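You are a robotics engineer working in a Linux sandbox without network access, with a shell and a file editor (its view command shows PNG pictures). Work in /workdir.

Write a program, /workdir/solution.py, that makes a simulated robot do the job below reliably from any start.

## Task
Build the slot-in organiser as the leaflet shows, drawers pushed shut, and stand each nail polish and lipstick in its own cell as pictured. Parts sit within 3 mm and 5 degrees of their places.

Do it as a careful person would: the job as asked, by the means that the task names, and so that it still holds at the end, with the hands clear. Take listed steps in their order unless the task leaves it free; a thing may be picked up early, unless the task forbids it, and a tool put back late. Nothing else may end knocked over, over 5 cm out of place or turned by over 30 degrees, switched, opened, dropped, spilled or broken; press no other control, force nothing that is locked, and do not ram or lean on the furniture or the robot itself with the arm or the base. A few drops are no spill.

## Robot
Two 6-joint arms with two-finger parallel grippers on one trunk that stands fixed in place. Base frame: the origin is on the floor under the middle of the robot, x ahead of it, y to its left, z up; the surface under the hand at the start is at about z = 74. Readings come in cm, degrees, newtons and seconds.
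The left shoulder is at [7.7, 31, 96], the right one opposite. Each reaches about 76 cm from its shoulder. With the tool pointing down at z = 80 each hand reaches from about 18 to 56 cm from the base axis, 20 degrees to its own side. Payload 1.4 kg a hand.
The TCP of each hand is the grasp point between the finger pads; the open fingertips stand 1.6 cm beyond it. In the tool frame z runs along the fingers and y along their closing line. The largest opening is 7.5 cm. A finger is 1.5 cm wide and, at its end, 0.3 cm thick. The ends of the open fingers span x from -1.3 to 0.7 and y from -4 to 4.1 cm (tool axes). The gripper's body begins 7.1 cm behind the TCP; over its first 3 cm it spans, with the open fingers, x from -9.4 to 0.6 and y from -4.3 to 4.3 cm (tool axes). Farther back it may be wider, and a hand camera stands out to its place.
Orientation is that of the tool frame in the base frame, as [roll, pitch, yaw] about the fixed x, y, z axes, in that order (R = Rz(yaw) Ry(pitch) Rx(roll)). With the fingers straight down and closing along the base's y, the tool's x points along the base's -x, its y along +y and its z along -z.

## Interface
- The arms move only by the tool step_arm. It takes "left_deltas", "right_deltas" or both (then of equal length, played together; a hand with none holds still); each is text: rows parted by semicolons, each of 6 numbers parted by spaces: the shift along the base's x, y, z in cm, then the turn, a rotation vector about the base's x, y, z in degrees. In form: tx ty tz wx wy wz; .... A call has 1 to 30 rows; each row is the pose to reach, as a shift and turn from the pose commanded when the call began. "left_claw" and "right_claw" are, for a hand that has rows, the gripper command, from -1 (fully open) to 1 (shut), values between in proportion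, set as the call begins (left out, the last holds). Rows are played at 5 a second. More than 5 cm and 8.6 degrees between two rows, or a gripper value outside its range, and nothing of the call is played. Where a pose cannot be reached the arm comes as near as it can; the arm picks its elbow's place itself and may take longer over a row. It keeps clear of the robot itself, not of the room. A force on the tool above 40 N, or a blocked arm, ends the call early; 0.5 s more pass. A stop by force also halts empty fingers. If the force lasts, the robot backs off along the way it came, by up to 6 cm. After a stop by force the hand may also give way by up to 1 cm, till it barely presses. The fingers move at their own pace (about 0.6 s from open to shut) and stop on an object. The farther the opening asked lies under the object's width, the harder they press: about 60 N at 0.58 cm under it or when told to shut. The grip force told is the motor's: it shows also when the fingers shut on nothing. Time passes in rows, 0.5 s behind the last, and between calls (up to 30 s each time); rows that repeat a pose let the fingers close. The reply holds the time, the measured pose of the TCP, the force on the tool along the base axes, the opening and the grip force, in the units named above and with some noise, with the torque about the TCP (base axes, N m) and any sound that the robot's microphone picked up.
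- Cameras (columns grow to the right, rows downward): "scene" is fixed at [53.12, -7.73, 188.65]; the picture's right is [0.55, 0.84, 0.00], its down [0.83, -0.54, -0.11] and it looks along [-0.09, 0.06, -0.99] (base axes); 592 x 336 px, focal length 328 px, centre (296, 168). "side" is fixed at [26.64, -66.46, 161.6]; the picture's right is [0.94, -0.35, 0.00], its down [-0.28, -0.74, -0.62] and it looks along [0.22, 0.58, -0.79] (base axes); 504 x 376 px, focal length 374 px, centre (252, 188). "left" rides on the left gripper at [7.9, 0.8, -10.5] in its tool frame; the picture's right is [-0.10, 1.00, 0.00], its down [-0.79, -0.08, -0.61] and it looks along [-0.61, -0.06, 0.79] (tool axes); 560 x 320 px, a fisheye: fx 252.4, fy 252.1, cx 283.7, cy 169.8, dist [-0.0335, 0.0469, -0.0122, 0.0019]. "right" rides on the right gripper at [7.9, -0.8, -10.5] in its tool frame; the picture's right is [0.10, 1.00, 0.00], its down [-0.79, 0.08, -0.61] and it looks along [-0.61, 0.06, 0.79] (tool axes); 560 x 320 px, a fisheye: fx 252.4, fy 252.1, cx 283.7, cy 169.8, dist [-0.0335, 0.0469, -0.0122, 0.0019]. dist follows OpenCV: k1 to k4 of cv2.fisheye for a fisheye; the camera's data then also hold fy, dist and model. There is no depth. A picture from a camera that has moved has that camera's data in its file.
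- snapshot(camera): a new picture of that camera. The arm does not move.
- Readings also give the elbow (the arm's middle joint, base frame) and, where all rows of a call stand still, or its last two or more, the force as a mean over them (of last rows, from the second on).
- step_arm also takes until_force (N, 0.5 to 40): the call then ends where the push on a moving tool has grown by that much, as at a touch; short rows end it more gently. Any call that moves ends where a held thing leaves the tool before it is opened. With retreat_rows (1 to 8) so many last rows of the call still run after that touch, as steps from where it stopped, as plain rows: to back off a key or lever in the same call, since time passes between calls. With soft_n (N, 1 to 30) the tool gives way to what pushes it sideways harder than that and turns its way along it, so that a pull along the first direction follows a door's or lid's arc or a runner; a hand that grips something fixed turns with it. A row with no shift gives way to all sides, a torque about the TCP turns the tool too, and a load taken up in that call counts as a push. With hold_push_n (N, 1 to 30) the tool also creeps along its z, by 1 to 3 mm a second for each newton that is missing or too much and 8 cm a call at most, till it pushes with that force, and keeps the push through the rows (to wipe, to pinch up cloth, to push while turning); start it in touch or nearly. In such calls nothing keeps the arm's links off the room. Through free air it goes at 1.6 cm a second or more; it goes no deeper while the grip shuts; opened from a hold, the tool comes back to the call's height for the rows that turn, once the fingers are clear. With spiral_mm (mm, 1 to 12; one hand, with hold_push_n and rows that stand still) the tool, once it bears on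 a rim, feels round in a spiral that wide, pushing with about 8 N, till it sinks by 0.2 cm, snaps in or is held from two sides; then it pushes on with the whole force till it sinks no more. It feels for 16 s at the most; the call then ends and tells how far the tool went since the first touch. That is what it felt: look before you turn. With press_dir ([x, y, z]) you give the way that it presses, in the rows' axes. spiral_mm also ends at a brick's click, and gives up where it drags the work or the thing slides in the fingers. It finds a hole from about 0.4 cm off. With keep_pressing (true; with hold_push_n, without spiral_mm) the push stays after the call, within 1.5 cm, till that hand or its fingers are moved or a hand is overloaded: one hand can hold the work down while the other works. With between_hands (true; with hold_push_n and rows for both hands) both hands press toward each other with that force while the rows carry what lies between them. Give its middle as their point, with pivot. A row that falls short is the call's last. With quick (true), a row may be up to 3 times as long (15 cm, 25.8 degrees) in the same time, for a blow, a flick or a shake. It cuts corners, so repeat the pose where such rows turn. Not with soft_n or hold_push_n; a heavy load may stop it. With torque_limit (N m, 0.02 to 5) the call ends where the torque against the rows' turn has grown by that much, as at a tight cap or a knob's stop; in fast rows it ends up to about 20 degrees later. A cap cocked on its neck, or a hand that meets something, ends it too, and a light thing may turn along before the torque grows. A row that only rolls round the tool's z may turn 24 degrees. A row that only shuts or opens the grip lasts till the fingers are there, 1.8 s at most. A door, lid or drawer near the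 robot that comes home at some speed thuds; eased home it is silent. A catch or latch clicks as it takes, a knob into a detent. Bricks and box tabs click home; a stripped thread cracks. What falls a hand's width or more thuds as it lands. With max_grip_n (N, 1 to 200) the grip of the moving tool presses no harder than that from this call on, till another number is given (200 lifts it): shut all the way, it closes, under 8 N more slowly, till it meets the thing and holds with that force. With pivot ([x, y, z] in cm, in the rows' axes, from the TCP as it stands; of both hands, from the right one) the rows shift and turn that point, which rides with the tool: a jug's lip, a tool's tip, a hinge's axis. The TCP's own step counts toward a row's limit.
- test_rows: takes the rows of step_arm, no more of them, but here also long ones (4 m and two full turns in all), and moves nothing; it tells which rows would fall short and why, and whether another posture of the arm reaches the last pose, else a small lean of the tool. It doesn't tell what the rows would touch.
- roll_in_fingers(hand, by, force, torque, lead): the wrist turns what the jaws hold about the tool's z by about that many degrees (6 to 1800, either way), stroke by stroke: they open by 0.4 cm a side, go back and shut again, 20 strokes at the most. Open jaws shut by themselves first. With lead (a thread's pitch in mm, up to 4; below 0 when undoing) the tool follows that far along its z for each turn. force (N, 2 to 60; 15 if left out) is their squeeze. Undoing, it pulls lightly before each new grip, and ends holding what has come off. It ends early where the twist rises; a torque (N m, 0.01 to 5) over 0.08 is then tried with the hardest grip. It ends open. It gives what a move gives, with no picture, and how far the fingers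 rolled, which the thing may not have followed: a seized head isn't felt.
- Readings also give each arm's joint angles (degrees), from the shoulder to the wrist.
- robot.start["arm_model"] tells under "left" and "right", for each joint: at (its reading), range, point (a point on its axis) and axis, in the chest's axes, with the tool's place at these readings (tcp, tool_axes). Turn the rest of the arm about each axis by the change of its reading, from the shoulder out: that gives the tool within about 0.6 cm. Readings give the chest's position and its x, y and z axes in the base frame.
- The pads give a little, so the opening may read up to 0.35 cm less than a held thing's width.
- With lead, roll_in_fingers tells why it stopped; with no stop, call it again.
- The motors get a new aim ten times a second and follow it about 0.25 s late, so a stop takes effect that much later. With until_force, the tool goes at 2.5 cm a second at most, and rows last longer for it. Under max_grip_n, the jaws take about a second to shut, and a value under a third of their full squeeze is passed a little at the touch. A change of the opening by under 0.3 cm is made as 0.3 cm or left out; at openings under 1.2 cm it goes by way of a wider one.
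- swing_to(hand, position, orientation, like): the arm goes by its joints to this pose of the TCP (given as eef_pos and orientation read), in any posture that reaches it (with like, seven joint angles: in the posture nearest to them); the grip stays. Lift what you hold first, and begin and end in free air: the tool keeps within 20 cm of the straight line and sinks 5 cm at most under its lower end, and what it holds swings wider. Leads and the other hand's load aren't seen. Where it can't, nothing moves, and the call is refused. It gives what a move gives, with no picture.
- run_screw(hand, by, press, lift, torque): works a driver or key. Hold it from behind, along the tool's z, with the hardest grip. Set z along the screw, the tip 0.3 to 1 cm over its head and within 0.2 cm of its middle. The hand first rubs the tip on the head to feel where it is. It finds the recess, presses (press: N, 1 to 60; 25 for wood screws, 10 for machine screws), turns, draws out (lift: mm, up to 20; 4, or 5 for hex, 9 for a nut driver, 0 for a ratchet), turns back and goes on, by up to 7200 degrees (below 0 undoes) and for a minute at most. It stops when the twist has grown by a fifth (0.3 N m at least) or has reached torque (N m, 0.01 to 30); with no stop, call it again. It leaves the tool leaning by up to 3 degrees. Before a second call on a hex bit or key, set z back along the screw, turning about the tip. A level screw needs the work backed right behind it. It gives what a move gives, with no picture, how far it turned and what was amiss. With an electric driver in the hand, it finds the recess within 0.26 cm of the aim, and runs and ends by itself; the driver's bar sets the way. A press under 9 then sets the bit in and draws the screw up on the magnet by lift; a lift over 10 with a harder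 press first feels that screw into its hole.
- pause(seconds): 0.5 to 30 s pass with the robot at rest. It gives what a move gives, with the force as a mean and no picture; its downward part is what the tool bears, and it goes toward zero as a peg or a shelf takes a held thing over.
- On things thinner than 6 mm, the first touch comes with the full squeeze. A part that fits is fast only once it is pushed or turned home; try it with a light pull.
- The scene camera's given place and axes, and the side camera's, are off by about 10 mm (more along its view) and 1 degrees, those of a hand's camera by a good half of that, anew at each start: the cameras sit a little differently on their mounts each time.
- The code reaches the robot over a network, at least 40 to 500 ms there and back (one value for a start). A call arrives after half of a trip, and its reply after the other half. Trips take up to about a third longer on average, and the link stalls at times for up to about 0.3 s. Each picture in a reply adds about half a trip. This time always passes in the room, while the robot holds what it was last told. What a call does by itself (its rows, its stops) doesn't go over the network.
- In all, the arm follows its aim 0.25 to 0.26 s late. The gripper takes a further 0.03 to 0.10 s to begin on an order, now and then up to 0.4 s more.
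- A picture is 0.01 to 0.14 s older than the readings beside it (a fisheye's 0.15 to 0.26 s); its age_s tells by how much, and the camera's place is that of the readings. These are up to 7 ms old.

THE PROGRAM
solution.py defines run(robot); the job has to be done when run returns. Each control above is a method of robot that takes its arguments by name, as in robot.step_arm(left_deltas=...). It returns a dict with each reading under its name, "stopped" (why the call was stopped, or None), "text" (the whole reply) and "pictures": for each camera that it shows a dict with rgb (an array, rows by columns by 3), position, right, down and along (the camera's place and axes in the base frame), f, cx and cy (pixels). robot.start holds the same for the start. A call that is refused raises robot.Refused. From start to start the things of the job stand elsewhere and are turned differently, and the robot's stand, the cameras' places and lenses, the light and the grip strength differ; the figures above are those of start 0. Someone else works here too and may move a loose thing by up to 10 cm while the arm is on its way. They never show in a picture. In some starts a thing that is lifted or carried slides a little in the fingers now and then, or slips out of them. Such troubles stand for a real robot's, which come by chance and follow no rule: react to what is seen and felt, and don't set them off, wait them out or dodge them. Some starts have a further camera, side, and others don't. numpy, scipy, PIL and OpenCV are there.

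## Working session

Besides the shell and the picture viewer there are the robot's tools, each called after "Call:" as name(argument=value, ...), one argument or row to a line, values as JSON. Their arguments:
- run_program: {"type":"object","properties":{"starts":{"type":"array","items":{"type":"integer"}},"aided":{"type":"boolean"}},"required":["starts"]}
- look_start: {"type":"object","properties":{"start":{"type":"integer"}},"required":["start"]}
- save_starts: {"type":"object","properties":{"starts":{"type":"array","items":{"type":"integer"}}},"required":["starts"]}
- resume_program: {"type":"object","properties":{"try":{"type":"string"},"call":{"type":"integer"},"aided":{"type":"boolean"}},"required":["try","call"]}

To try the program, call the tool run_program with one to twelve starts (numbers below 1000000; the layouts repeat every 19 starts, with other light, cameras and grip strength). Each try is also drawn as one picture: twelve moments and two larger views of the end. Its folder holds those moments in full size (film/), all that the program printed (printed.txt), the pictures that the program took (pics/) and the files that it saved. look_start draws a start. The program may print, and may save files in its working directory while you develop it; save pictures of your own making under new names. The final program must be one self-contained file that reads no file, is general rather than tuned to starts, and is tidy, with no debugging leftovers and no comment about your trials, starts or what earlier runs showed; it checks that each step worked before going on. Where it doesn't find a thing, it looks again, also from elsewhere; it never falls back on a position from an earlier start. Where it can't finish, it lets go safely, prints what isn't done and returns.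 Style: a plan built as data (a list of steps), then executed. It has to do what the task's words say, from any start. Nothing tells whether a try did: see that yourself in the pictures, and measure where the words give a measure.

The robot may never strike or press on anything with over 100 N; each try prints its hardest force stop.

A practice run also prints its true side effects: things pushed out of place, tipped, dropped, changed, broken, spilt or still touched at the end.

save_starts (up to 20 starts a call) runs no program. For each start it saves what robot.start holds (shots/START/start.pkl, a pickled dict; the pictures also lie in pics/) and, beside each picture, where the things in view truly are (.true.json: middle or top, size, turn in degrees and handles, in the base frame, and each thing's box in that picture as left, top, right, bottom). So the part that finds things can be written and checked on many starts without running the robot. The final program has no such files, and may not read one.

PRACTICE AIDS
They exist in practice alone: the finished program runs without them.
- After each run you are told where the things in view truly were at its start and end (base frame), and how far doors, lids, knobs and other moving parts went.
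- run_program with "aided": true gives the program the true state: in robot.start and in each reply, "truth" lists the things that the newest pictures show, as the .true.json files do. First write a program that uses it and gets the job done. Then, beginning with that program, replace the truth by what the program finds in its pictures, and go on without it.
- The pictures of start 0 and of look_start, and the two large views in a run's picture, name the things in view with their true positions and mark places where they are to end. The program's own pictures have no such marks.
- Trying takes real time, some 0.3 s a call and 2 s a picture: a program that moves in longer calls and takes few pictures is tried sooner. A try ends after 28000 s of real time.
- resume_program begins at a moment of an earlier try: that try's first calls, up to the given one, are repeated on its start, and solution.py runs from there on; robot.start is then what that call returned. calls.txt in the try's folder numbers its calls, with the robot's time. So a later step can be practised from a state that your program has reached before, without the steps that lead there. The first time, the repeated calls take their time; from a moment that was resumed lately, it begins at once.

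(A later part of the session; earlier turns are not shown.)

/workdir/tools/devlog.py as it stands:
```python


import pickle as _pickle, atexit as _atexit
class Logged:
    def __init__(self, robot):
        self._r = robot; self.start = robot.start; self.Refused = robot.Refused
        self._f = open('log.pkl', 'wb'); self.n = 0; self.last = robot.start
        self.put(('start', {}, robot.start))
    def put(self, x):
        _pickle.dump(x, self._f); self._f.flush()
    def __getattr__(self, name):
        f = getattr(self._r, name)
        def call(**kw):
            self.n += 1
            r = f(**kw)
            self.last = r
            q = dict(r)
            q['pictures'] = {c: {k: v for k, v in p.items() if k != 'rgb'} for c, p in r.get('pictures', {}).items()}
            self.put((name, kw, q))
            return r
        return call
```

```bash
cd /workdir; cat src/30_shapes.py src/65_find.py
```

```text
# ----------------------------------------------------------------------------------------------
# Shapes of the parts. Each part's origin is the middle of its underside; x runs along it.
# ----------------------------------------------------------------------------------------------


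# Kinds of edge: against whatever lies behind, round a face that is brighter than what adjoins it, round a black cap.
OUTER, BRIGHT, CAP = range(3)


def box(x0, x1, y0, y1, z0, z1):
    return np.array([[min(x0, x1), min(y0, y1), min(z0, z1)], [max(x0, x1), max(y0, y1), max(z0, z1)]], float)


def slab(length, width, z0, z1, x=0.0, y=0.0):
    return box(x - length / 2, x + length / 2, y - width / 2, y + width / 2, z0, z1)


def corners(b):
    return np.array(list(itertools.product(*b.T)))


class Solid:
    """Boxes with boxes cut out of them; knows its outer edges as short pieces, and what it hides."""

    def __init__(self, material, boxes, cuts=(), rounded=0.0, plain=(), spacing=0.25):
        self.material = material
        self.skin = np.vstack([corners(b) for b in boxes])
        every = np.array(list(boxes) + list(cuts))
        grid = [np.unique(every[:, :, a].round(4)) for a in range(3)]
        middles = np.stack(np.meshgrid(*[(g[1:] + g[:-1]) / 2 for g in grid], indexing="ij"), -1)
        full = np.zeros(middles.shape[:3], bool)
        for index, b in enumerate(every):
            full[((middles > b[0]) & (middles < b[1])).all(-1)] = index < len(boxes)
        self.boxes = np.array(list(self._merged(grid, full)) + list(plain))
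        self.hull = np.array([self.boxes[:, 0].min(0), self.boxes[:, 1].max(0)])
        pieces = np.concatenate(list(self._edges(grid, np.pad(full, 1), spacing)))
        for b in boxes if rounded else ():
            off = np.abs(np.abs(pieces[:, :2] - b[:, :2].mean(0)) - (b[1, :2] - b[0, :2]) / 2)
            level = (pieces[:, 2] > b[0, 2] - 1e-3) & (pieces[:, 2] < b[1, 2] + 1e-3)
            pieces = pieces[~((off < rounded).all(1) & level)]
        if material == "dark":
            pieces = pieces[(np.abs(pieces[:, :2]) > self.hull[1, :2] - 0.01).any(1)]
        self.pieces = pieces

    @staticmethod
    def _merged(grid, full):
        left = full.copy()
        while left.any():
            low = np.argwhere(left)[0]
            high = low + 1
            for a in range(3):
                while high[a] < full.shape[a]:
                    wider = high + (np.arange(3) == a)
                    if not full[tuple(map(slice, low, wider))].all():
                        break
                    high = wider
            left[tuple(map(slice, low, high))] = False
            yield [[grid[a][low[a]] for a in range(3)], [grid[a][high[a]] for a in range(3)]]

    @staticmethod
    def _edges(grid, full, spacing):
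        axes = np.eye(3)
        for a, b, c in ((0, 1, 2), (1, 2, 0), (2, 0, 1)):
            cells = full.transpose(a, b, c)
            for j, k, db, dc in itertools.product(range(len(grid[b])), range(len(grid[c])), (0, 1), (0, 1)):
                round_line = cells[1:-1, j:j + 2, k:k + 2]
                runs, _ = ndimage.label((round_line.sum((1, 2)) == 1) & round_line[:, db, dc])
                for (run,) in ndimage.find_objects(runs):
                    start, end = grid[a][run.start], grid[a][run.stop]
                    count = max(1, round((end - start - 0.2) / spacing))
                    along = start + 0.1 + (np.arange(count) + 0.5) / count * (end - start - 0.2)
                    points = along[:, None] * axes[a] + grid[b][j] * axes[b] + grid[c][k] * axes[c]
                    rest = np.r_[axes[a], (1 - 2 * db) * axes[b], (1 - 2 * dc) * axes[c]]
                    yield np.c_[points, np.tile(rest, (count, 1))]

    def outline(self, eye):
        """Edge pieces facing the eye: points, directions, outward directions, ways into the brighter face, kinds."""
        p, t, n1, n2 = np.split(self.pieces, 4, axis=1)
        sight = unit(eye - p)
        c1, c2 = (n1 * sight).sum(1), (n2 * sight).sum(1)
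        first = np.where((c1 > 0) & (c2 > 0), n1[:, 2] + 0.1 * c1 > n2[:, 2] + 0.1 * c2, c1 > c2)
        inward = -np.where(first[:, None], n2, n1)
        crease = (c1 > 0) & (c2 > 0)
        keep = (np.maximum(c1, c2) > 0) & ~(crease & (np.abs(t[:, 2]) > 0.5) & (np.minimum(c1, c2) < 0.15))
        keep &= ~crease | (self.material != "dark")
        bright = crease | (self.material in ("white", "rose")) & (np.where(first, n1[:, 2], n2[:, 2]) > 0.5)
        return p[keep], t[keep], (n1 + n2)[keep], inward[keep], np.where(bright, BRIGHT, OUTER)[keep]

    def hides(self, eye, points):
        """Which points lie behind the part as seen from the eye (all in the part's axes)."""
        way = points - eye
        way = 1 / np.where(np.abs(way) < 1e-9, 1e-9, way)
        hidden = self._hit(self.hull[None], eye, way)
        if hidden.any():
            hidden[hidden] = self._hit(self.boxes, eye, way[hidden])
        return hidden

    @staticmethod
    def _hit(boxes, eye, reciprocal):
        a = (boxes[None, :, 0] - eye) * reciprocal[:, None]
        b = (boxes[None, :, 1] - eye) * reciprocal[:, None]
        enter, leave = np.minimum(a, b).max(-1), np.maximum(a, b).min(-1)
        return ((enter < leave) & (enter < 1) & (leave > 0)).any(1)


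class Round:
    """A stack of upright cylinders, each given as (radius, z from, z to, whether it has the part's colour), on a
    foot of its own radius."""

    def __init__(self, material, foot, *drums):
        self.material, self.foot, self.drums = material, foot, drums
        self.boxes = np.array([slab(2 * r, 2 * r, z0, z1) for r, z0, z1, _ in drums])
        self.hull = np.array([self.boxes[:, 0].min(0), self.boxes[:, 1].max(0)])
        radius, z0, z1, _ = drums[0]
        self.skin = np.array([(radius * math.cos(a), radius * math.sin(a), z)
                              for a in np.arange(12) * math.pi / 6 for z in (z0, z1)])

    def outline(self, eye):
        """As for a solid: the two flanks of each cylinder, the rim of its top and the near rim of the foot.
        The near rim of a black cap does not show."""
        pieces, bearing, far = [], math.atan2(eye[1], eye[0]), math.hypot(eye[0], eye[1])
        for radius, z0, z1, coloured in self.drums:
            seen = math.acos(min(1.0, radius / max(far, 1e-6)))
            for angle in (bearing - seen, bearing + seen) if seen else ():
                out = np.array([math.cos(angle), math.sin(angle), 0])
                pieces += [np.r_[radius * out + z * UP, UP, out, -out, not coloured]
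                           for z in np.arange(z0 + 0.15, z1 - 0.1, 0.2)]
            for angle in np.arange(0, 2 * math.pi, 0.2 / radius):
                out = np.array([math.cos(angle), math.sin(angle), 0])
                near = bool(abs(wrap((angle - bearing) / RAD)) * RAD < seen)
                top, foot = (radius * out + z1 * UP, out + UP), (self.foot * out + 0.05 * UP, out - UP)
                for point, way in [top] * (coloured or not near) + [foot] * (coloured and near):
                    pieces.append(np.r_[point, np.cross(UP, out), way, -out, not coloured])
        pieces = np.array(pieces).reshape(-1, 13)
        return (*np.split(pieces[:, :12], 4, axis=1), np.where(pieces[:, 12], CAP, OUTER))

    def hides(self, eye, points):
        """As for a solid; the rounded foot hides nothing."""
        way, hidden = points - eye, np.zeros(len(points), bool)
        a, b = (way[:, :2] ** 2).sum(1) + 1e-12, way[:, :2] @ eye[:2]
        rise = np.where(np.abs(way[:, 2]) < 1e-9, 1e-9, way[:, 2])
        for radius, z0, z1, _ in self.drums:
            z0 = max(z0, 1.0)
            root = np.sqrt(np.maximum(b * b - a * (eye[:2] @ eye[:2] - radius**2), 0))
            low, high = (z0 - eye[2]) / rise, (z1 - eye[2]) / rise
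            enter = np.maximum((-b - root) / a, np.minimum(low, high))
            leave = np.minimum((-b + root) / a, np.maximum(low, high))
            hidden |= (enter < leave) & (enter < 1) & (leave > 0)
        return hidden


BASE_TOP, GROOVE_FLOOR, GROOVE_X, GROOVE_Y, SIDE_Y, SLOT = 1.6, 0.8, 8.9, 3.7, 0.1, 0.65
DECK_FLOOR, DECK_TOP, CELL_X, NOTCH = 1.0, 3.4, 4.4, 0.46


def grooves(z0, z1):
    return [slab(20.26, SLOT, z0, z1, y=GROOVE_Y)] + [slab(SLOT, 9.86, z0, z1, s * GROOVE_X, SIDE_Y) for s in (-1, 1)]


BASE = Solid("wood", [slab(21.4, 11.6, 0, BASE_TOP)], grooves(GROOVE_FLOOR, BASE_TOP), 0.5,
             plain=[box(-0.2, 0.2, -4.6, 3.2, BASE_TOP, 2.0)])
DECK = Solid("wood", [slab(21.4, 11.6, 0, DECK_FLOOR), slab(18.8, 9.4, DECK_FLOOR, DECK_TOP)],
             [slab(17.2, 7.8, DECK_FLOOR, DECK_TOP), slab(17.8, NOTCH, DECK_FLOOR, DECK_TOP)]
             + [slab(NOTCH, 8.4, DECK_FLOOR, DECK_TOP, i * CELL_X) for i in (-1, 0, 1)], 0.5)
BUILT = Solid("wood", [slab(21.4, 11.6, 0, BASE_TOP), slab(21.4, 11.6, 6.2, 7.2), slab(18.8, 9.4, 7.2, 9.6)],
              [slab(17.2, 7.8, 7.2, 9.6)], 0.5)
BACK = Solid("white", [slab(20.2, 0.6, 0, 6)], [slab(SLOT, 0.6, 3, 6, s * GROOVE_X) for s in (-1, 1)])
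SIDE = Solid("white", [slab(9.8, 0.6, 0, 6)], [slab(SLOT, 0.6, 0, 3, GROOVE_Y - SIDE_Y)])
LONG = Solid("white", [slab(17.7, 0.4, 0, 3)], [slab(NOTCH, 0.4, 1.5, 3, i * CELL_X) for i in (-1, 0, 1)])
SHORT = Solid("white", [slab(8.3, 0.4, 0, 3)], [slab(NOTCH, 0.4, 0, 1.5)])
DRAWER = Solid("rose", [box(-4.1, 4.1, -3.32, 4.9, 0, 4.4)], [box(-3.8, 3.8, -3.02, 4.6, 0.3, 4.4)], 0.15,
               plain=[box(-0.7, 0.7, -4.9, -3.32, 1.5, 2.9)])
POLISH, LIPSTICK = [1.22, (1.53, 0, 3.45, True), (0.71, 4.5, 7.85, False)], [1.02, (1.09, 0, 7.4, True)]

# The rack is a tray with a rail for each flat part: the part's shape and its place along and across the tray.
TRAY_FLOOR, RAIL = 0.5, 0.8
RAILS = {"back panel": (BACK, 0, 12.25), "left side": (SIDE, -6.3, 7.85), "right side": (SIDE, 6.3, 7.85),
         "long divider": (LONG, 0, 3.45), "left divider": (SHORT, -6, -0.75), "right divider": (SHORT, 6, -0.75),
         "middle divider": (SHORT, 0, -4.95)}


def tray(rails=()):
    ribs = [slab(1.2 * shape.hull[1, 0], 0.3, TRAY_FLOOR, TRAY_FLOOR + RAIL, x, y + side * (shape.hull[1, 1] + 0.25))
            for shape, x, y in rails for side in (-1, 1)]
    return Solid("dark", [slab(26, 32, 0, 1)], [slab(25.2, 31.2, TRAY_FLOOR, 1)], 1.5, ribs, 0.5)


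TRAY, RACK = tray(), tray(RAILS.values())

# The cells as the leaflet shows them from above, knobs at the bottom: the back row and the front row, from the left.
POLISHES = [colour + " polish" for colour in ("teal", "yellow", "blue", "green")]
LIPSTICKS = [colour + " lipstick" for colour in ("red", "pink", "purple", "orange")]
DRAWERS = ["first drawer", "second drawer"]
SHAPES = {"rack": RACK, "tray": TRAY, "deck": DECK, "base": BASE, **{name: DRAWER for name in DRAWERS},
          **{name: rail[0] for name, rail in RAILS.items()},
          **{name: Round(name.split()[0], *POLISH) for name in POLISHES},
          **{name: Round(name.split()[0], *LIPSTICK) for name in LIPSTICKS}}

# Where each part belongs: the part that carries it, and its pose on that part.
DECK_GROOVE, CELL_Y, CELLS = 0.6, 2.05, (-6.55, -2.2, 2.2, 6.55)
PLACES = {"back panel": ("base", flat(0, GROOVE_Y, GROOVE_FLOOR, 0)),
          "left side": ("base", flat(-GROOVE_X, SIDE_Y, GROOVE_FLOOR, 90)),
          "right side": ("base", flat(GROOVE_X, SIDE_Y, GROOVE_FLOOR, 90)),
          "deck": ("base", shift(z=GROOVE_FLOOR + 6 - DECK_GROOVE)),
          "first drawer": ("base", shift(-4.39, -1.5, BASE_TOP)),
          "second drawer": ("base", shift(4.39, -1.5, BASE_TOP)),
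          "long divider": ("deck", shift(z=DECK_FLOOR)),
          "left divider": ("deck", flat(-CELL_X, 0, DECK_FLOOR, 90)),
          "right divider": ("deck", flat(CELL_X, 0, DECK_FLOOR, 90)),
          "middle divider": ("deck", flat(0, 0, DECK_FLOOR, 90)),
          **{name: ("deck", shift(x, CELL_Y, DECK_FLOOR)) for name, x in zip(POLISHES, CELLS)},
          **{name: ("deck", shift(x, -CELL_Y, DECK_FLOOR)) for name, x in zip(LIPSTICKS, CELLS)}}




# ----------------------------------------------------------------------------------------------
# Finding things in a whole picture
# ----------------------------------------------------------------------------------------------

WORK_AREA = box(20, 85, -80, 70, 0, 0)[:, :2]
TABLE_COLOUR = np.array([138.0, 150.0, 147.0], np.float32)


def table_tint(picture):
    """How the table's colour in a picture differs from its true one; nothing if little of the table shows."""
    spots = apply(inv(picture.T), list(itertools.product(range(38, 80), range(-70, 70), [TABLE])))
    pixels = picture.project(spots)
    colours = picture.colours(pixels[picture.inside(pixels) & (spots[:, 2] > 1)])
    colours = colours[(colours.max(1) > 80) & (colours[:, 0] < 1.15 * colours[:, 1])]
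    if len(colours) < 500:
        return []
    usual = np.median(colours, 0)
    for _ in range(6):
        ratio = np.log((colours + 1) / (usual + 1))
        level = ratio.mean(1)
        weight = np.exp(-((ratio - level[:, None]) ** 2).sum(1) / 0.06**2 - (level / 0.35) ** 2) + 1e-9
        usual = weight @ colours / weight.sum()
    return [(usual / TABLE_COLOUR).astype(np.float32)]


def disc(radius):
    return cv2.getStructuringElement(cv2.MORPH_ELLIPSE, (2 * radius + 1,) * 2)


class Search:
    """One picture taken from a known place, and the parts of it that are hidden or already accounted for."""

    def __init__(self, world, picture, T):
        self.world, self.picture, self.T, self.back = world, picture, T, inv(T)
        self.view = Body(picture, Node(T))
        self.pixels = np.stack(np.meshgrid(*map(np.arange, picture.size)), -1)
        ground = self.ground(self.pixels, TABLE + 2)[..., :2]
        self.area = picture.inside(self.pixels, 1) & ((ground > WORK_AREA[0]) & (ground < WORK_AREA[1])).all(-1)
        self.screens = [Body(Gripper(arm.opening), Node(arm.T)) for arm in world.arms]
        self.hidden, self.taken = ~picture.inside(self.pixels, 1), np.zeros(self.area.shape, bool)
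        for arm, screen in zip(world.arms, self.screens):
            for lump in screen.what.lumps:
                self.hidden |= self.mask(apply(arm.T, lump.points), 2)
            for ball in arm.balls(arm.T, arm.opening):
                if ball[3] > 2 and np.linalg.norm(ball[:3] - T[:3, 3]) > 18:
                    self.hidden |= self.mask(ball[:3] + 0.75 * ball[3] * corners(box(-1, 1, -1, 1, -1, 1)))

    def ground(self, pixels, height):
        """Where the rays of pixels meet a level plane."""
        rays = self.picture.rays(pixels) @ self.T[:3, :3].T
        return self.T[:3, 3] + rays * (height - self.T[2, 3]) / np.minimum(rays[..., 2:], -0.05)

    def figure(self, points):
        """The outline, in pixels, of the convex body round points of the room."""
        P = apply(self.back, points)
        if self.picture.fisheye:
            P = ((P[:, None] + P) / 2).reshape(-1, 3)
        P = P[P[:, 2] > 0.5]
        return cv2.convexHull(self.picture.project(P).astype(np.float32))[:, 0] if len(P) > 2 else None

    def mask(self, points, wider=0):
        mask, figure = np.zeros(self.area.shape, np.uint8), self.figure(points)
        if figure is not None:
            cv2.fillConvexPoly(mask, np.rint(np.clip(figure, -3000, 3000)).astype(np.int32), 1)
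        return cv2.dilate(mask, disc(wider)) > 0

    def claim(self, thing):
        points = thing.shape.skin if isinstance(thing.shape, Round) else corners(thing.shape.hull)
        if thing in self.world.fixtures:
            points = (thing.shape.skin - thing.middle) * (0.8, 0.8, 0.6) + thing.middle
            points = points[ConvexHull(points).vertices]
        self.taken |= self.mask(apply(thing.T, points), 1)

    def from_above(self, image, height):
        """An image of the picture laid out on a level plane: one cell for each centimetre of x and y."""
        spots = np.stack(np.meshgrid(np.arange(100), np.arange(200) - 100, [height], indexing="ij"), -1)[:, :, 0]
        P = apply(self.back, spots)
        pixels = self.picture.project(P)
        shown = self.picture.inside(pixels, 1) & (P[..., 2] > 1)
        return np.uint8(shown & (self.picture.colours(pixels, np.float32(image * ~self.hidden)) > 0.5))

    def table(self):
        """The cells of the table that show bare."""
        bare = cv2.morphologyEx(self.from_above(likeness("table", self.picture.rgb), TABLE), cv2.MORPH_OPEN, disc(1))
        patches, count = ndimage.label(bare)
        large = 1 + np.flatnonzero(ndimage.sum(bare, patches, range(1, count + 1)) > 150)
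        return np.argwhere(np.isin(patches, large)) - (0, 100)

    def fixtures(self):
        """Boxes round the large pale things on the table."""
        rgb = self.picture.rgb
        pale = (rgb.max(-1) > 100) & (likeness("table", rgb) < 0.3) & (likeness("wood", rgb) < 0.6) & ~self.taken
        cells = self.from_above(pale & (likeness("rose", rgb) < 0.5), TABLE + 3)
        cells *= self.world.on_table(np.moveaxis(np.indices(cells.shape), 0, -1) - (0, 100)) > 2
        cells = cv2.morphologyEx(cv2.morphologyEx(cells, cv2.MORPH_OPEN, disc(1)), cv2.MORPH_CLOSE, disc(2))
        found = []
        for outline in cv2.findContours(cells, cv2.RETR_EXTERNAL, cv2.CHAIN_APPROX_SIMPLE)[0]:
            if np.prod(cv2.minAreaRect(outline)[1]) > 480:
                filled = np.argwhere(cv2.fillConvexPoly(np.zeros_like(cells), cv2.convexHull(outline), 1)) - (0, 100)
                strips = [filled[filled[:, 0] // 3 == row] for row in np.unique(filled[:, 0] // 3)]
                boxes = [np.c_[[strip.min(0) - 0.5, strip.max(0) + 0.5], [0, 11]] for strip in strips]
                found.append(Thing("fixture", Solid("white", boxes, spacing=9)))
                found[-1].put(None, shift(z=TABLE), np.zeros(6))
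        return found

    def guesses(self, thing, stances):
        """Poses at which the thing's figure fills a patch of its colour, the best first, with their merits."""
        unknown = self.hidden | self.taken
        like = seeds = np.float32(likeness(thing.shape.material, self.picture.rgb) * ~unknown)
        if thing.shape.material == "dark":
            like = np.float32((1 - likeness("table", self.picture.rgb)) * ~unknown)
        inner = np.where(unknown, np.float32(0.4), like)
        patches, _ = ndimage.label(ndimage.binary_dilation((seeds > 0.5) & self.area))
        found = []
        for index, place in enumerate(ndimage.find_objects(patches), 1):
            patch = self.pixels[place][(patches[place] == index) & (seeds[place] > 0.5)]
            for stance, yaws in stances:
                found += self._laid(thing, stance, yaws, patch, inner, like)
        return sorted(found, key=lambda guess: -guess[0])

    def _laid(self, thing, stance, yaws, patch, inner, like):
        middle = apply(stance, thing.shape.skin.mean(0))
        centre = self.ground(patch.mean(0), TABLE + middle[2])
        rim = max(2, round(0.8 * self.picture.f[0] / np.linalg.norm(centre - self.T[:3, 3])))
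        found = []
        for yaw in yaws:
            T = flat(*centre, yaw) @ pose(-middle) @ stance
            figure = self.figure(apply(T, thing.shape.skin))
            if figure is None or not 0.15 < len(patch) / (cv2.contourArea(figure) + 1) < 8:
                continue
            corner = np.floor(figure.min(0)).astype(int) - rim
            size = np.ceil(figure.max(0)).astype(int) + rim + 1 - corner
            stencil = np.zeros(size[::-1], np.uint8)
            cv2.fillConvexPoly(stencil, np.rint((figure - corner) * 16).astype(np.int32), 1, shift=4)
            ring = cv2.dilate(stencil, disc(rim)) - stencil
            play = np.abs(np.ptp(patch, axis=0) - np.ptp(figure, axis=0)).astype(int) // 2 + 2 * rim + size // 6
            merit = 0
            for image, kernel, sign in ((inner, cv2.erode(stencil, np.ones((2, 2))), 1), (like, ring, -1)):
                window = cv2.warpAffine(image, np.c_[np.eye(2), play - corner], tuple((size + 2 * play).tolist()))
                merit += sign * cv2.matchTemplate(window, np.float32(kernel / max(1, kernel.sum())), cv2.TM_CCORR)
            _, best, _, at = cv2.minMaxLoc(merit)
            found.append((best, pose(self.ground(patch.mean(0) + at - play, centre[2]) - centre) @ T))
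        return found

    def fitted(self, thing, T):
        """A resting pose drawn onto the picture's edges, and the share of its edges that the picture bears out."""
        if thing.shape.material != "dark":
            middle = apply(T, thing.middle)
            rise = self.world.floor(middle) - TABLE
            T = pose((middle - self.T[:3, 3]) * rise / (middle[2] - self.T[2, 3])) @ T
        node, fit = Node(T), Fit()
        fit.tie(node, None, T, [0.6, 0.6, 0.02, 0.1, 0.1, 5], pose(thing.middle, T[:3, :3].T))
        fit.see(self.view, [Body(thing.shape, node)], self.screens)
        fit.sweep(8, 300).refine()
        return node.T, fit.support()[0]

    def find(self, thing, stances, near=None, within=1e3):
        """The best pose for a thing with its merit (2 at best), or None."""
        tried = []
        for merit, T in self.guesses(thing, stances):
            if merit < 0.3 or len(tried) > 3:
                break
            close = near is None or np.linalg.norm(apply(T, thing.middle)[:2] - near[:2]) < within
            if close and all(max(apart(T, U) / np.array([2, 25])) > 1 for _, U, _ in tried):
                fitted, support = self.fitted(thing, T)
                tried.append((merit + support, T, fitted))
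        return max(tried, key=lambda each: each[0])[::2] if tried else None

    def share(self, material, thing):
        """Where the pixels of a material lie that show on a tray, in the tray's axes."""
        shown = self.mask(apply(thing.T, thing.shape.skin)) & ~self.hidden & (likeness(material, self.picture.rgb) > 0.5)
        return apply(inv(thing.T), self.ground(self.pixels[shown], TABLE + 3))

    def sample(self, thing, T, points):
        """The colours at points of a thing that stands at T, or None if they are mostly out of sight."""
        P = apply(self.back @ T, points)
        pixels = self.picture.project(P)
        shown = self.picture.inside(pixels) & (P[:, 2] > 1) & ~thing.shape.hides(apply(inv(T), self.T[:3, 3]), points)
        shown &= self.picture.colours(pixels, np.float32(self.hidden)) < 0.1
        for other in self.world.near(T[:3, 3]):
            if other is not thing:
                shown &= ~other.shape.hides(apply(inv(other.T), self.T[:3, 3]), apply(inv(other.T) @ T, points))
        return self.picture.colours(pixels[shown]) if shown.mean() > 0.3 else None

    def facing(self, thing, T):
        """How well the picture agrees that a thing faces as it does at T, by its knob, label or groove; 0 if these
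        are out of sight."""
        along = np.linspace(-1, 1, 20)[:, None] * (1, 0, 0)
        if thing.shape is DRAWER:
            mark, plain = 0.4 * along + (0, -4.5, 2.92), 0.5 * along + 2.2 * np.sign(along) + (0, -4.5, 2.92)
        elif thing.shape is DECK:
            mark, plain = 2.6 * along + (0, -4.72, 2.3), 1.5 * along + 5.5 * np.sign(along) + (0, -4.72, 2.3)
        else:
            mark, plain = (8 * along + (0, y, BASE_TOP + 0.02) for y in (GROOVE_Y, GROOVE_Y + 1.2))
        mark, plain = self.sample(thing, T, mark), self.sample(thing, T, plain)
        if mark is None or plain is None:
            return 0.0
        if thing.shape is DRAWER:
            return likeness("wood", mark).mean() - likeness("wood", plain).mean() - 0.2
        return 0.85 - np.median(mark[:, 0]) / np.median(plain[:, 0])
```

```bash
cd /workdir; cat src/20_cam.py src/40_fit.py; cat exp/go.py tools/go.py tools/log.sh
```

```text
# ----------------------------------------------------------------------------------------------
# Pictures
# ----------------------------------------------------------------------------------------------


class Picture:
    """One picture with its lens and the camera's place as the robot gives it."""

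    def __init__(self, data):
        axes = np.column_stack([data["right"], data["down"], data["along"]])
        self.T = pose(data["position"], Rotation.from_matrix(axes).as_matrix())
        self.f = np.array([data["f"], data.get("fy", data["f"])], float)
        self.centre = np.array([data["cx"], data["cy"]], float) - 0.5
        self.fisheye = data.get("model") == "fisheye"
        self.dist = np.array(data["dist"], float) if data.get("dist") is not None else None
        self.rgb = np.asarray(data["rgb"])[:, :, :3].astype(np.float32)
        self.size = np.array(self.rgb.shape[1::-1])

    def balance(self, tint):
        """Takes out a colour cast, and keeps glare white."""
        self.rgb = np.minimum(self.rgb / tint, 250 / tint.max())

    def _bent(self, angle):
        a, k = angle * angle, self.dist
        return angle * (1 + a * (k[0] + a * (k[1] + a * (k[2] + a * k[3]))))

    def project(self, P):
        """Pixels of points given in the camera's axes."""
        if self.fisheye:
            r = np.hypot(P[..., 0], P[..., 1]) + 1e-9
            scale = self._bent(np.minimum(np.arctan2(r, P[..., 2]), 1.6)) / r
        else:
            scale = 1 / np.maximum(P[..., 2], 1e-3)
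        return P[..., :2] * scale[..., None] * self.f + self.centre

    def rays(self, pixels):
        """Unit directions of pixels, in the camera's axes."""
        m = (np.asarray(pixels, float) - self.centre) / self.f
        if not self.fisheye:
            return unit(np.concatenate([m, np.ones(m.shape[:-1] + (1,))], -1))
        r = np.linalg.norm(m, axis=-1, keepdims=True) + 1e-9
        angles = np.linspace(0, 1.6, 400)
        angle = np.interp(r, self._bent(angles), angles)
        return np.concatenate([m / r * np.sin(angle), np.cos(angle)], -1)

    def inside(self, pixels, border=3):
        ok = ((pixels > border) & (pixels < self.size - 1 - border)).all(-1)
        if self.fisheye:
            ok &= np.linalg.norm(pixels - self.centre, axis=-1) < 0.485 * self.size[0] - border
        return ok

    def colours(self, pixels, image=None):
        """The picture's values at pixels of any array shape."""
        image = self.rgb if image is None else image
        spots = np.asarray(pixels, np.float32).reshape(-1, 2)
        count = len(spots)
        spots = np.pad(spots, ((0, 1024 - count % 1024), (0, 0))).reshape(-1, 1024, 2)
        values = cv2.remap(image, spots, None, cv2.INTER_LINEAR, borderMode=cv2.BORDER_REPLICATE)
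        return values.reshape((-1,) + image.shape[2:])[:count].reshape(np.shape(pixels)[:-1] + image.shape[2:])


# ----------------------------------------------------------------------------------------------
# Fitting shapes to the edges in pictures
# ----------------------------------------------------------------------------------------------


# Hue, its leeway and the least saturation of each paint.
PAINTS = {"red": (359, 7, 0.52), "orange": (21, 7, 0.56), "yellow": (51, 9, 0.5), "green": (106, 18, 0.33),
          "teal": (177, 14, 0.36), "blue": (226, 8, 0.4), "purple": (285, 18, 0.27), "pink": (343, 7, 0.3)}


def ramp(value, low, high):
    return np.clip((value - low) / (high - low), 0, 1)


def likeness(material, rgb, faint=False):
    """How much each colour looks like the material, from 0 to 1; it may be allowed to look faint, as it does in
    glare and in shade."""
    r, g, b = rgb[..., 0], rgb[..., 1], rgb[..., 2]
    top, low = rgb.max(-1) + 1, rgb.min(-1) + 1
    if material == "wood":
        return ramp((r - b) / top, 0.17, 0.3) * ramp((g - b) / (np.abs(r - b) + 1), 0.25, 0.38) * ramp(r + 40 * faint, 40, 70)
    if material == "white":
        return ramp(low / top + 0.08 * faint, 0.66, 0.8) * ramp(top + 40 * faint, 65, 105) * ramp(r / (g + 1), 0.93, 0.97)
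    if material == "rose":
        return ramp((r - g) / top, 0.06, 0.14) * ramp((g - b) / (np.abs(r - b) + 1), 0.45, 0.3) * ramp(r, 60, 90)
    if material == "table":
        green = ramp((g - r) / top, 0.02, 0.05) * ramp(np.abs(g - b) / top, 0.09, 0.05)
        return green * ramp(low / top, 0.7, 0.8) * ramp(top, 65, 85) * ramp(top, 225, 200)
    if material == "dark":
        return ramp(top, 125, 85) * ramp(top - low, 45, 25)
    hue, leeway, saturation = PAINTS[material]
    off = np.abs(wrap(np.degrees(np.arctan2(math.sqrt(3) * (g - b), 2 * r - g - b)) - hue))
    if faint:
        return ramp(1 - low / top, 0.1, 0.2) * ramp(off, 3 * leeway, 2 * leeway)
    return ramp(1 - low / top, saturation - 0.14, saturation) * ramp(off, 1.8 * leeway, leeway) * ramp(top, 25, 45)


# The colour mix that is higher on a part than beside it.
CONTRAST = {"wood": (1, 0.15, -1), "rose": (1, -0.6, 0), "dark": (-0.4, -0.4, -0.4)}


class Node:
    """A pose that a fit may change."""

    def __init__(self, T):
        self.T = np.array(T, float)


class Body:
    """A shape or a picture that rides on a node."""

    def __init__(self, what, node, at=None, shaded=False):
        self.what, self.node, self.at, self.shaded = what, node, np.eye(4) if at is None else at, shaded

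    @property
    def T(self):
        return self.node.T @ self.at


class Edges:
    """The visible edge pieces of one body in one view, and how well the picture fits beside each."""

    FINE = 0.5

    def __init__(self, view, body, screens):
        self.view, self.body, self.slop = view, body, 0.7 * isinstance(body.what, Round)
        picture, to_camera = view.what, inv(view.T) @ body.T
        p, t, out, inward, kind = body.what.outline(inv(to_camera)[:3, 3])
        P = apply(to_camera, p)
        pixels = picture.project(P)
        keep = picture.inside(pixels, 5) & (P[:, 2] > 1)
        world = apply(body.T, p + 0.02 * out)
        for screen in screens:
            if keep.any():
                back = inv(screen.T)
                keep[keep] = ~screen.what.hides(apply(back, view.T[:3, 3]), apply(back, world[keep]))
        p, t, inward, kind, P, pixels = (a[keep] for a in (p, t, inward, kind, P, pixels))
        slope = np.stack([(picture.project(P + d) - pixels) / 1e-3 for d in 1e-3 * np.eye(3)], -1)
        run = np.einsum("nij,nj->ni", slope, t @ to_camera[:3, :3].T)
        normal = unit(run[:, ::-1] * (1, -1))
        normal *= np.where(np.einsum("ni,nij,nj->n", normal, slope, inward @ to_camera[:3, :3].T) > 0, -1, 1)[:, None]
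        weight = np.minimum(1, np.linalg.norm(run, axis=1) / 16) * self._clear(p, t, pixels, normal)
        keep = np.diff(np.floor(np.cumsum(np.minimum(1, 2 * weight))), prepend=0) > 0
        self.p, self.kind, self.pixels, self.normal = p[keep], kind[keep, None], pixels[keep], normal[keep]
        self.weight = np.maximum(weight[keep], 0.5)
        self.slope = np.einsum("ni,nij->nj", self.normal, slope[keep])

    @staticmethod
    def _clear(p, t, pixels, normal):
        """Low for pieces that another edge runs close beside."""
        clear = np.ones(len(p))
        if len(p) > 1:
            i, j = cKDTree(pixels).query_pairs(5.0, output_type="ndarray").T
            gap = np.abs(((pixels[j] - pixels[i]) * normal[i]).sum(1))
            other = np.linalg.norm(np.cross(p[j] - p[i], t[i]), axis=1) > 0.15
            beside = other & (np.abs((normal[i] * normal[j]).sum(1)) > 0.9)
            for k in (i, j):
                np.minimum.at(clear, k[beside], 0.15 + 0.85 * ramp(gap[beside], 2.0, 3.5))
        return clear

    def search(self, radius):
        """Scores every place along each piece's normal."""
        picture, material = self.view.what, self.body.what.material
        self.places = np.arange(-radius - 3, radius + 3.01, self.FINE)
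        line = self.pixels[:, None] + self.places[:, None] * self.normal[:, None]
        side = 1.3 * self.normal[:, None, ::-1] * (1, -1)
        colours = sum(picture.colours(line + k * side) for k in (-1, 0, 1)) / 3
        change = ndimage.gaussian_filter1d(colours, 0.6 / self.FINE, axis=1, order=1, mode="nearest") / self.FINE
        self.strength = np.linalg.norm(change, axis=-1) / math.sqrt(3)
        own = likeness(material, colours, faint=self.body.shaded)
        if material in PAINTS:
            own = np.maximum(own, 0.5 * likeness(material, colours, faint=True))
            own = np.where(self.kind == CAP, likeness("dark", colours), own)
        glossy = (self.kind == CAP) | (self.kind == BRIGHT) & (material == "rose")
        if glossy.any():
            own = np.maximum(own, glossy * likeness("white", colours))
        beyond = np.roll(own, -round(2.5 / self.FINE), axis=1) * (material == "dark")
        own = np.roll(own, round(2 / self.FINE), axis=1) * (1 - beyond)
        outer = 0.2 - (change @ CONTRAST[material]) / (self.strength + 1) if material in CONTRAST else 1
        falls = np.where(self.kind == BRIGHT, -change.mean(-1) / (self.strength + 1), outer)
        if self.body.shaded:
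            falls = np.where((self.kind == BRIGHT) & (material == "wood"), falls, outer)
        gate = (0.1 + 0.9 * own) * (0.05 + 0.95 * ramp(falls, 0.0, 0.3)) * picture.inside(line)
        crest = self.strength / (ndimage.maximum_filter1d(self.strength, round(3 / self.FINE) + 1, axis=1) + 1e-6)
        self.score = gate * crest**4 * self.strength**2 / (self.strength**2 + (8 if self.body.shaded else 20))

    def nearest(self, width):
        """For each piece the best edge near it: its distance in pixels and its score."""
        s = self.strength
        peak = (s[:, 1:-1] >= s[:, :-2]) & (s[:, 1:-1] > s[:, 2:])
        nearness = 1 / (1 + (self.places[1:-1] / (width + self.slop)) ** 2)
        k = np.argmax(peak * self.score[:, 1:-1] * nearness, axis=1) + 1
        rows = np.arange(len(k))
        a, b, c = s[rows, k - 1], s[rows, k], s[rows, k + 1]
        between = np.clip(0.5 * (a - c) / np.minimum(a - 2 * b + c, -1e-6), -1, 1)
        return self.places[k] + between * self.FINE, self.score[rows, k] * peak[rows, k - 1]

    def jacobian(self, slots):
        """How far each piece moves along its normal for steps of the free nodes."""
        J = np.zeros((len(self.p), 6 * len(slots)))
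        world, pull = apply(self.body.T, self.p), self.slope @ self.view.T[:3, :3].T
        for node, sign in ((self.body.node, 1), (self.view.node, -1)):
            if node in slots:
                local, along = apply(inv(node.T), world), pull @ node.T[:3, :3]
                J[:, slots[node]] += sign * np.c_[along, np.cross(local, along) * RAD]
        return J


class Fit:
    """Finds the poses of free nodes from the edges of bodies in views and from ties between nodes."""

    def __init__(self):
        self.slots, self.ties, self.sights, self.edges = {}, [], [], []
        self.random = np.random.default_rng(0)

    def tie(self, node, to, at, spread, pivot=None):
        """Frees a node: it lies near `at` on the node `to` (None for the room). The spread is six deviations or
        a covariance, in the node's axes moved by `pivot`."""
        self.slots.setdefault(node, slice(6 * len(self.slots), 6 * len(self.slots) + 6))
        root = np.diag(spread) if np.ndim(spread) == 1 else np.linalg.cholesky(spread)
        self.ties.append((node, to, at, np.linalg.inv(root), np.eye(4) if pivot is None else pivot))

    def see(self, view, bodies, screens=()):
        hiding = [b for b in list(bodies) + list(screens) if hasattr(b.what, "hides")]
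        self.sights += [(view, body, hiding) for body in bodies]

    def _prior(self):
        A, r = np.zeros((6 * len(self.ties), 6 * len(self.slots))), np.zeros(6 * len(self.ties))
        for index, (node, to, at, stiffness, pivot) in enumerate(self.ties):
            rows, home = slice(6 * index, 6 * index + 6), (at if to is None else to.T @ at) @ pivot
            r[rows] = -stiffness @ offset(home, node.T @ pivot)
            A[rows, self.slots[node]] = stiffness @ adjoint(inv(pivot))
            if to in self.slots:
                A[rows, self.slots[to]] -= stiffness @ adjoint(inv(home) @ to.T)
        return A.T @ A, A.T @ r

    def _move(self, x):
        for node, slot in self.slots.items():
            node.T = node.T @ step(x[slot])

    def _look(self, radius):
        self.edges = [e for e in (Edges(*sight) for sight in self.sights) if len(e.p)]
        for e in self.edges:
            e.search(radius)
        return bool(self.edges)

    def sweep(self, radius=24, tries=1200):
        """Tries many poses within the ties and moves to the one that lays most pieces on edges."""
        if not self._look(radius):
            return self
        H, g = self._prior()
        J = np.vstack([e.jacobian(self.slots) for e in self.edges])
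        score = np.vstack([e.score * e.weight[:, None] for e in self.edges])
        some = np.linspace(0, len(J) - 1, min(len(J), 220)).astype(int)
        J, score = J[some], score[some] * 100 / len(some)
        root, home = np.linalg.cholesky(np.linalg.inv(H)), np.linalg.solve(H, g)
        reach, axes = np.linalg.svd(J @ root, full_matrices=False)[1:]
        root = root @ axes[reach > 0.3 * math.sqrt(len(J))].T
        if not root.shape[1]:
            return self
        moves, rest = J @ root / Edges.FINE, J @ home / Edges.FINE + (score.shape[1] - 1) / 2
        rows = np.arange(len(J))
        crowd = self.random.normal(size=(2 * tries, root.shape[1]))
        crowd[0] = np.linalg.lstsq(J @ root, -J @ home, rcond=None)[0]
        shape = np.linalg.cholesky(np.linalg.inv(moves.T @ moves * Edges.FINE**2 / len(J) + np.eye(root.shape[1]) * 4))
        for blur in (4.0, 3.0, 2.2, 1.6, 1.2, 0.9, 0.7):
            bell = np.exp(-0.5 * (np.arange(-24, 25) * Edges.FINE / blur) ** 2)
            wide = ndimage.grey_dilation(np.log(score + 1e-3), structure=np.log(bell + 1e-9)[None], mode="nearest")
            wide = np.exp(wide)
            wide[:, [0, -1]] = 0
            at = np.clip(np.rint(crowd @ moves.T + rest).astype(int), 0, wide.shape[1] - 1)
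            merit = wide[rows, at].sum(1) - 0.4 * (crowd**2).sum(1)
            best = crowd[np.argsort(-merit)[:tries // 30]]
            jitter = self.random.normal(size=(tries, root.shape[1])) @ shape.T
            crowd = np.vstack([best, np.repeat(best, 30, 0) + jitter * blur * self.random.uniform(0.1, 0.7, (tries, 1))])
        self._move(home + root @ best[0])
        return self

    def refine(self, widths=(2.0, 1.2, 0.8, 0.6)):
        """Draws the pieces onto the edges next to them."""
        for width in widths:
            H, g = self._prior()
            self.covariance = np.linalg.inv(H)
            if not self._look(max(3, round(2.5 * width))):
                break
            J = np.vstack([e.jacobian(self.slots) for e in self.edges])
            d, score = np.hstack([e.nearest(width) for e in self.edges])
            weight, x = score * np.concatenate([e.weight for e in self.edges]), np.zeros(len(g))
            reach = width + np.concatenate([np.full(len(e.p), e.slop) for e in self.edges])
            for _ in range(6):
                w = weight / (1 + ((d - J @ x) / reach) ** 2) ** 2
                self.covariance = np.linalg.inv(H + J.T @ (J * w[:, None]))
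                x = self.covariance @ (g + J.T @ (w * d))
            self._move(x)
        return self

    def support(self, body=None, view=None):
        """The share of a body's visible pieces that lie on an edge, and their number."""
        hits = count = 0.0
        for e in self.edges:
            if body in (None, e.body) and view in (None, e.view):
                d, score = e.nearest(0.8)
                hits += (e.weight * ramp(score, 0.1, 0.4) * ramp(np.abs(d) - e.slop, 1.4, 0.7)).sum()
                count += e.weight.sum()
        return hits / max(count, 1e-6), count

    def doubt(self, node):
        """The covariance that is left in a node's pose, in its own axes."""
        return self.covariance[self.slots[node], self.slots[node]]



_regroup0=regroup
def regroup(w,step,trouble):
    print('F',NOW[0],*NOW[1].things,'c%d'%w.robot.n,str(trouble)[:70]); dev('FAILED',trouble); mark(w,'f%d_%d'%(NOW[0],NOW[2])); NOW[2]+=1
    dev('##',NOW[0],NOW[1].action.__name__,*NOW[1].things,NOW[2])
    return _regroup0(w,step,trouble)
NOW=[0,None,0]
def run(robot):
    import traceback
    global ATTEMPTS
    robot=Logged(robot); ATTEMPTS=TRIES
    if STATE: robot.n=CALL; w=undump(robot,STATE)
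    else: w=World(robot)
    for k,s in list(enumerate(PLAN))[FIRST:LAST]:
        NOW[:]=k,s,0; dev('##',k,s.action.__name__,*s.things,0)
        try:
            if k==FIRST and TROUBLE: regroup(w,s,Lost(w[TROUBLE]) if TROUBLE in w.things else Failed(TROUBLE))
            carry_out(w,s)
        except Failed as e: print('GAVE UP',k,e); dev('FAILED',e); mark(w,'end'); return
        except Exception: print(traceback.format_exc()[-700:]); mark(w,'end'); return
        mark(w,str(k+1))
    print('done to',LAST)
"""go.py LAST TRIES [run_dir tag] : dev build that runs PLAN[tag:LAST]"""
import os,sys,subprocess,re
last,tries=int(sys.argv[1]),int(sys.argv[2]); call,state,first=0,'',0
if len(sys.argv)>3:
    call,state=open('/workdir/runs/%s/state_%s.txt'%(sys.argv[3],sys.argv[4])).read().split('\n'); t=sys.argv[4]
    first=1 if t=='survey' else int(re.findall(r'\d+',t)[0])
open('/workdir/exp/state.py','w').write('STATE=%r\nCALL,FIRST,LAST,TRIES=%s,%d,%d,%d\nTROUBLE=%r\n'%(state,call,first,last,tries,os.environ.get('TROUBLE')))
subprocess.run(['python3','/workdir/tools/build.py','/workdir/exp/state.py','/workdir/exp/go.py']+sys.argv[5:]); print('call',call)
#!/bin/bash
# log.sh run step [all] : the dev log of one step, without plain moves unless asked
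d=/workdir/runs/$1
awk -v s="$2" '/^## /{on=($2==s)} on' $d/dev.txt | if [ -n "$3" ]; then cat; else grep -v '^    c[0-9]* .*/[0-9]*$'; fi | sed 's/ | \(\([a-z]* [0-9.]*\/[0-9]* *\)\{1,3\}\)\([a-z]* [0-9.]*\/[0-9]* *\)*/ | \1/' | cut -c1-200
```

```bash
cd /workdir; ls runs | tail -30; cat tools/final.py; cat tools/st.py; cat tools/mock.py; python3 tools/final.py $(ls -d runs/027* | xargs -n1 basename) 2>&1 | tail -120
```

```text
024_start17
024_start18
025_start12
025_start14
025_start18
025_start5
026_start12
026_start13
026_start14
026_start15
026_start16
026_start18
026_start2
026_start4
026_start5
026_start6
026_start7
026_start9
027_start19
027_start20
027_start22
027_start24
027_start27
027_start29
027_start30
027_start31
027_start32
027_start33
027_start35
027_start36
"""final.py run... : true offsets of the parts from their places, from the last truths of an aided run"""
import sys
runs=sys.argv[1:]
exec(open('/workdir/tools/st.py').read())
for run in runs:
    L=load('/workdir/runs/'+run); tag=sorted(int(os.path.basename(p)[6:-4]) for p in glob.glob('/workdir/runs/%s/state_[0-9]*.txt'%run))[-1]
    w=state(run,str(tag)); last={}
    for x in L:
        if len(x)>2 and isinstance(x[2],dict):
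            for t in truth_list(x[2]):
                if 'centre' in t: last[t['name']]=t
    d=last['top deck']; D=flat(*d['centre'][:2],0,d['yaw'])
    if abs(wrap(d['yaw']-yaw_of(w['deck'].T)))>90: D=D@turn(z=180)
    out=[]
    for n in POLISHES+LIPSTICKS:
        t=last.get(n.replace(' polish',' nail polish'))
        if not t: out.append('%s (%+.0f,%+.0f)'%(n[:3],*10*(w[n].at[:3,3]-PLACES[n][1][:3,3])[:2])); continue
        e=(apply(inv(D),t['centre'])-PLACES[n][1][:3,3])[:2]
        m=(w[n].at[:3,3]-PLACES[n][1][:3,3])[:2] if w[n].on else [9,9]
        out.append('%s %+.0f,%+.0f(%+.0f,%+.0f)'%(n[:3],*10*e,*10*np.array(m)))
    print(run,tag,' '.join(out))
"""helpers to load a dumped state"""
import sys,os,glob
sys.path.insert(0,'/workdir/tools'); os.makedirs('/tmp/st',exist_ok=True); os.chdir('/tmp/st')
for _f in sorted(glob.glob('/workdir/src/*.py'))+['/workdir/tools/devlog.py','/workdir/tools/devkit.py']: exec(compile(open(_f).read(),_f,'exec'))
class Rb: n=0; last={}
def state(run,tag): return undump(Rb(),open('/workdir/runs/'+run+'/state_%s.txt'%tag).read().split('\n')[1])
from rl import load,picfiles,getpic
def pics(run,*ns):
    D='/workdir/runs/'+run; L=load(D); F=picfiles(D,L); out={}
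    for n in ns: out[L[n][1]['camera']]=Picture(getpic(D,L,n,F))
    return out
def relook(w,run,ns,things):
    P=pics(run,*ns); d={}
    for cam,p in P.items():
        a=getattr(w,cam); p.balance(np.median(w.tints[cam],0)); a.read=p.T@inv(a.given_mount); d[a]=p
    return Sight(w,d,things)
def show(s): print(' '.join('%s%s'%(a.name[0],f(offset(a.T,s.nodes[a].T))) for a in s.views),'|',' '.join('%s %.2f/%d'%(short(x.name),*s.alone[x]) for x in s.things if s.alone[x][1]>3))
"""mock.py state_file... : plays the plan with ideal kinematics and no pictures"""
import sys,os,time,traceback,glob
sys.path.insert(0,'/workdir/tools')
os.makedirs('/tmp/mock%d'%os.getpid(),exist_ok=True)
files=[os.path.abspath(f) for f in sys.argv[1:] if not f.startswith('-')]; V='-v' in sys.argv
os.chdir('/tmp/mock%d'%os.getpid())
for _f in sorted(glob.glob('/workdir/src/*.py'))+['/workdir/tools/devlog.py','/workdir/tools/devkit.py']: exec(compile(open(_f).read(),_f,'exec'))
class Rb: n=0; t=0; pics=0
def play(self,arm,readings,push=(0,0,0),spot=(0,0,0),rest=0,claw=None,nudges=()):
    sl=arm.slack(np.array(readings)).min()
    if sl<-0.05: note('UNREACHABLE %.1f'%sl)
    for T in [arm.aim]+list(readings): pass
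    gap=between_arms(self,arm,[arm.true(T) for T in readings[::2]]).min()
    if gap<4: note('ARMS %.1f'%gap)
    g=min(self.gaps(arm.balls(arm.true(T),arm.opening),[x for x in self.known() if x.name==getattr(self,'target',None)]).min() for T in readings)
    if g<0.05: note('HAND %.1f'%g)
    arm.aim=arm.read=readings[-1]; arm.joints=arm.solve(arm.read)[0]
    self.robot.n+=1; self.robot.t+=0.2*(len(readings)+rest)+0.8
def grip(self,arm,opening):
    arm.opening=opening or (GRASPS[self[self.target].shape].width if self.target else 0)
    if not opening and NOW[0]=='push_shut': arm.opening=0.0
class Seen:
    def adopt(s): return s
    def sure(s,*a,**k): return True
def look(self,arms,things,**k):
    self.robot.pics+=len(arms); NOW[2]=max(NOW[2],len(arms)); return Seen()
World.play,World.grip,World.look=play,grip,look
_reach=reach_for
def reach_for(world,arm,thing,grip,**k):
    world.target=thing.name; note('%s:%s'%(arm.name[0],short(thing.name)),1); return _reach(world,arm,thing,grip,**k)
NOW=['',[],0]
def note(s,plain=0):
    if not plain: s='<%s@%s>'%(s,next(fr.name for fr in traceback.extract_stack()[::-1] if fr.name not in('note','play','move','glide','relax')))
    if s not in NOW[1] or plain: NOW[1].append(s)
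for fn in files:
    w=undump(Rb(),open(fn).read().split('\n')[1]); out=[]; t0=time.process_time(); w.target=None; w.rack_home=w['rack'].T
    for k,s in list(enumerate(PLAN))[1:]:
        NOW[:]=s.action.__name__,[],0; t=time.process_time()
        try: s.action(w,*map(w.things.get,s.things))
        except Failed as e: out.append('FAILED %d %s %s %s'%(k,s.things,NOW[1],e)); open('/workdir/v/mock_fail.txt','w').write('0\n'+dump(w)); break
        if s.action is choose_site: NOW[1].append('site(%.0f,%.0f|%.0f) pull %.1f'%(*w.site[:2,3],yaw_of(w.site),apart(w.rack_near,w.rack_home)[0]))
        if s.action is fit_in and NOW[2]<2: NOW[1].append('alone')
        if V or any(x[0] in '<sa' for x in NOW[1]) or len(NOW[1])>1: out.append('%d:'%k+' '.join(NOW[1])+(' %.0fs'%(time.process_time()-t) if V else ''))
    print(fn.split('/')[-2],'calls',w.robot.n,'pics',w.robot.pics,'t %.0f cpu %.0f'%(w.robot.t,time.process_time()-t0),' | '.join(out),flush=True)
027_start19 26 tea -0,+1(+0,+2) yel +1,-0(+2,+0) blu -1,+1(-0,+2) gre +1,+2(+1,+1) red -2,-3(-2,-1) pin (-3,-1) pur (-0,-0) ora (-2,-0)
027_start20 8 tea +422,+132(+90,+90) yel +74,+169(+90,+90) blu +385,+160(+90,+90) gre +240,+105(+90,+90) red -269,-180(+90,+90) pin (+369,+354) pur (+378,+499) ora (+272,+190)
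027_start22 26 tea +1,-2(+1,-1) yel +0,+1(+2,+1) blu +1,+1(+1,+1) gre +1,-0(+1,-1) red +2,-1(+1,+1) pin (-1,-0) pur (-2,+0) ora (-2,+0)
027_start24 6 tea -26,-287(+90,+90) yel -66,-234(+90,+90) blu +80,-231(+90,+90) gre -95,-234(+90,+90) red -638,-313(+90,+90) pin (+379,+402) pur (+418,+642) ora (+380,+539)
027_start27 24 tea +1,+1(+1,+0) yel +0,+1(+0,+1) blu -1,-0(-1,+0) gre +1,-0(-0,+0) red +1,-1(+0,-1) pin (-3,-0) pur (-2,+0) ora (+455,-160)
027_start29 7 tea +455,+7(+90,+90) yel +296,+12(+90,+90) blu +425,+4(+90,+90) gre +266,+9(+90,+90) red -189,-62(+90,+90) pin (+356,+240) pur (+285,+409) ora (+336,+442)
027_start30 2 tea +235,-133(+90,+90) yel -65,-234(+90,+90) blu -39,-178(+90,+90) gre -72,-238(+90,+90) red -622,-324(+90,+90) pin (+427,+47) pur (+316,-10) ora (+320,+139)
027_start31 26 tea -1,+1(+0,-0) yel +0,+1(-0,-0) blu +0,-2(+0,-1) gre -0,-0(+0,+1) red -1,+4(-1,+2) pin (+0,-3) pur (+2,-2) ora (-2,-1)
027_start32 26 tea -2,+0(+0,-1) yel -0,-0(+1,-1) blu -3,+0(-2,-0) gre +1,+3(+2,+2) red +0,+3(+1,+1) pin (+0,+1) pur (-1,-0) ora (+1,+1)
027_start33 26 tea +2,+1(+1,+0) yel -2,+1(-2,+0) blu -0,+1(+0,+1) gre -1,+0(-0,-0) red -0,-4(-1,-2) pin (-1,-2) pur (-1,-2) ora (-0,-1)
027_start35 23 tea -2,+2(-1,+0) yel +4,+1(+3,+1) blu +1,+2(-0,+2) gre +3,-0(+2,-1) red +1,+3(+0,+2) pin (+1,+2) pur (+517,-140) ora (+452,-59)
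027_start36 26 tea -1,+2(-1,+1) yel +2,-4(+1,-4) blu +1,-2(+1,-2) gre +0,-0(-1,-1) red +2,-3(+1,-3) pin (+1,+3) pur (+1,-4) ora (+1,-2)
```

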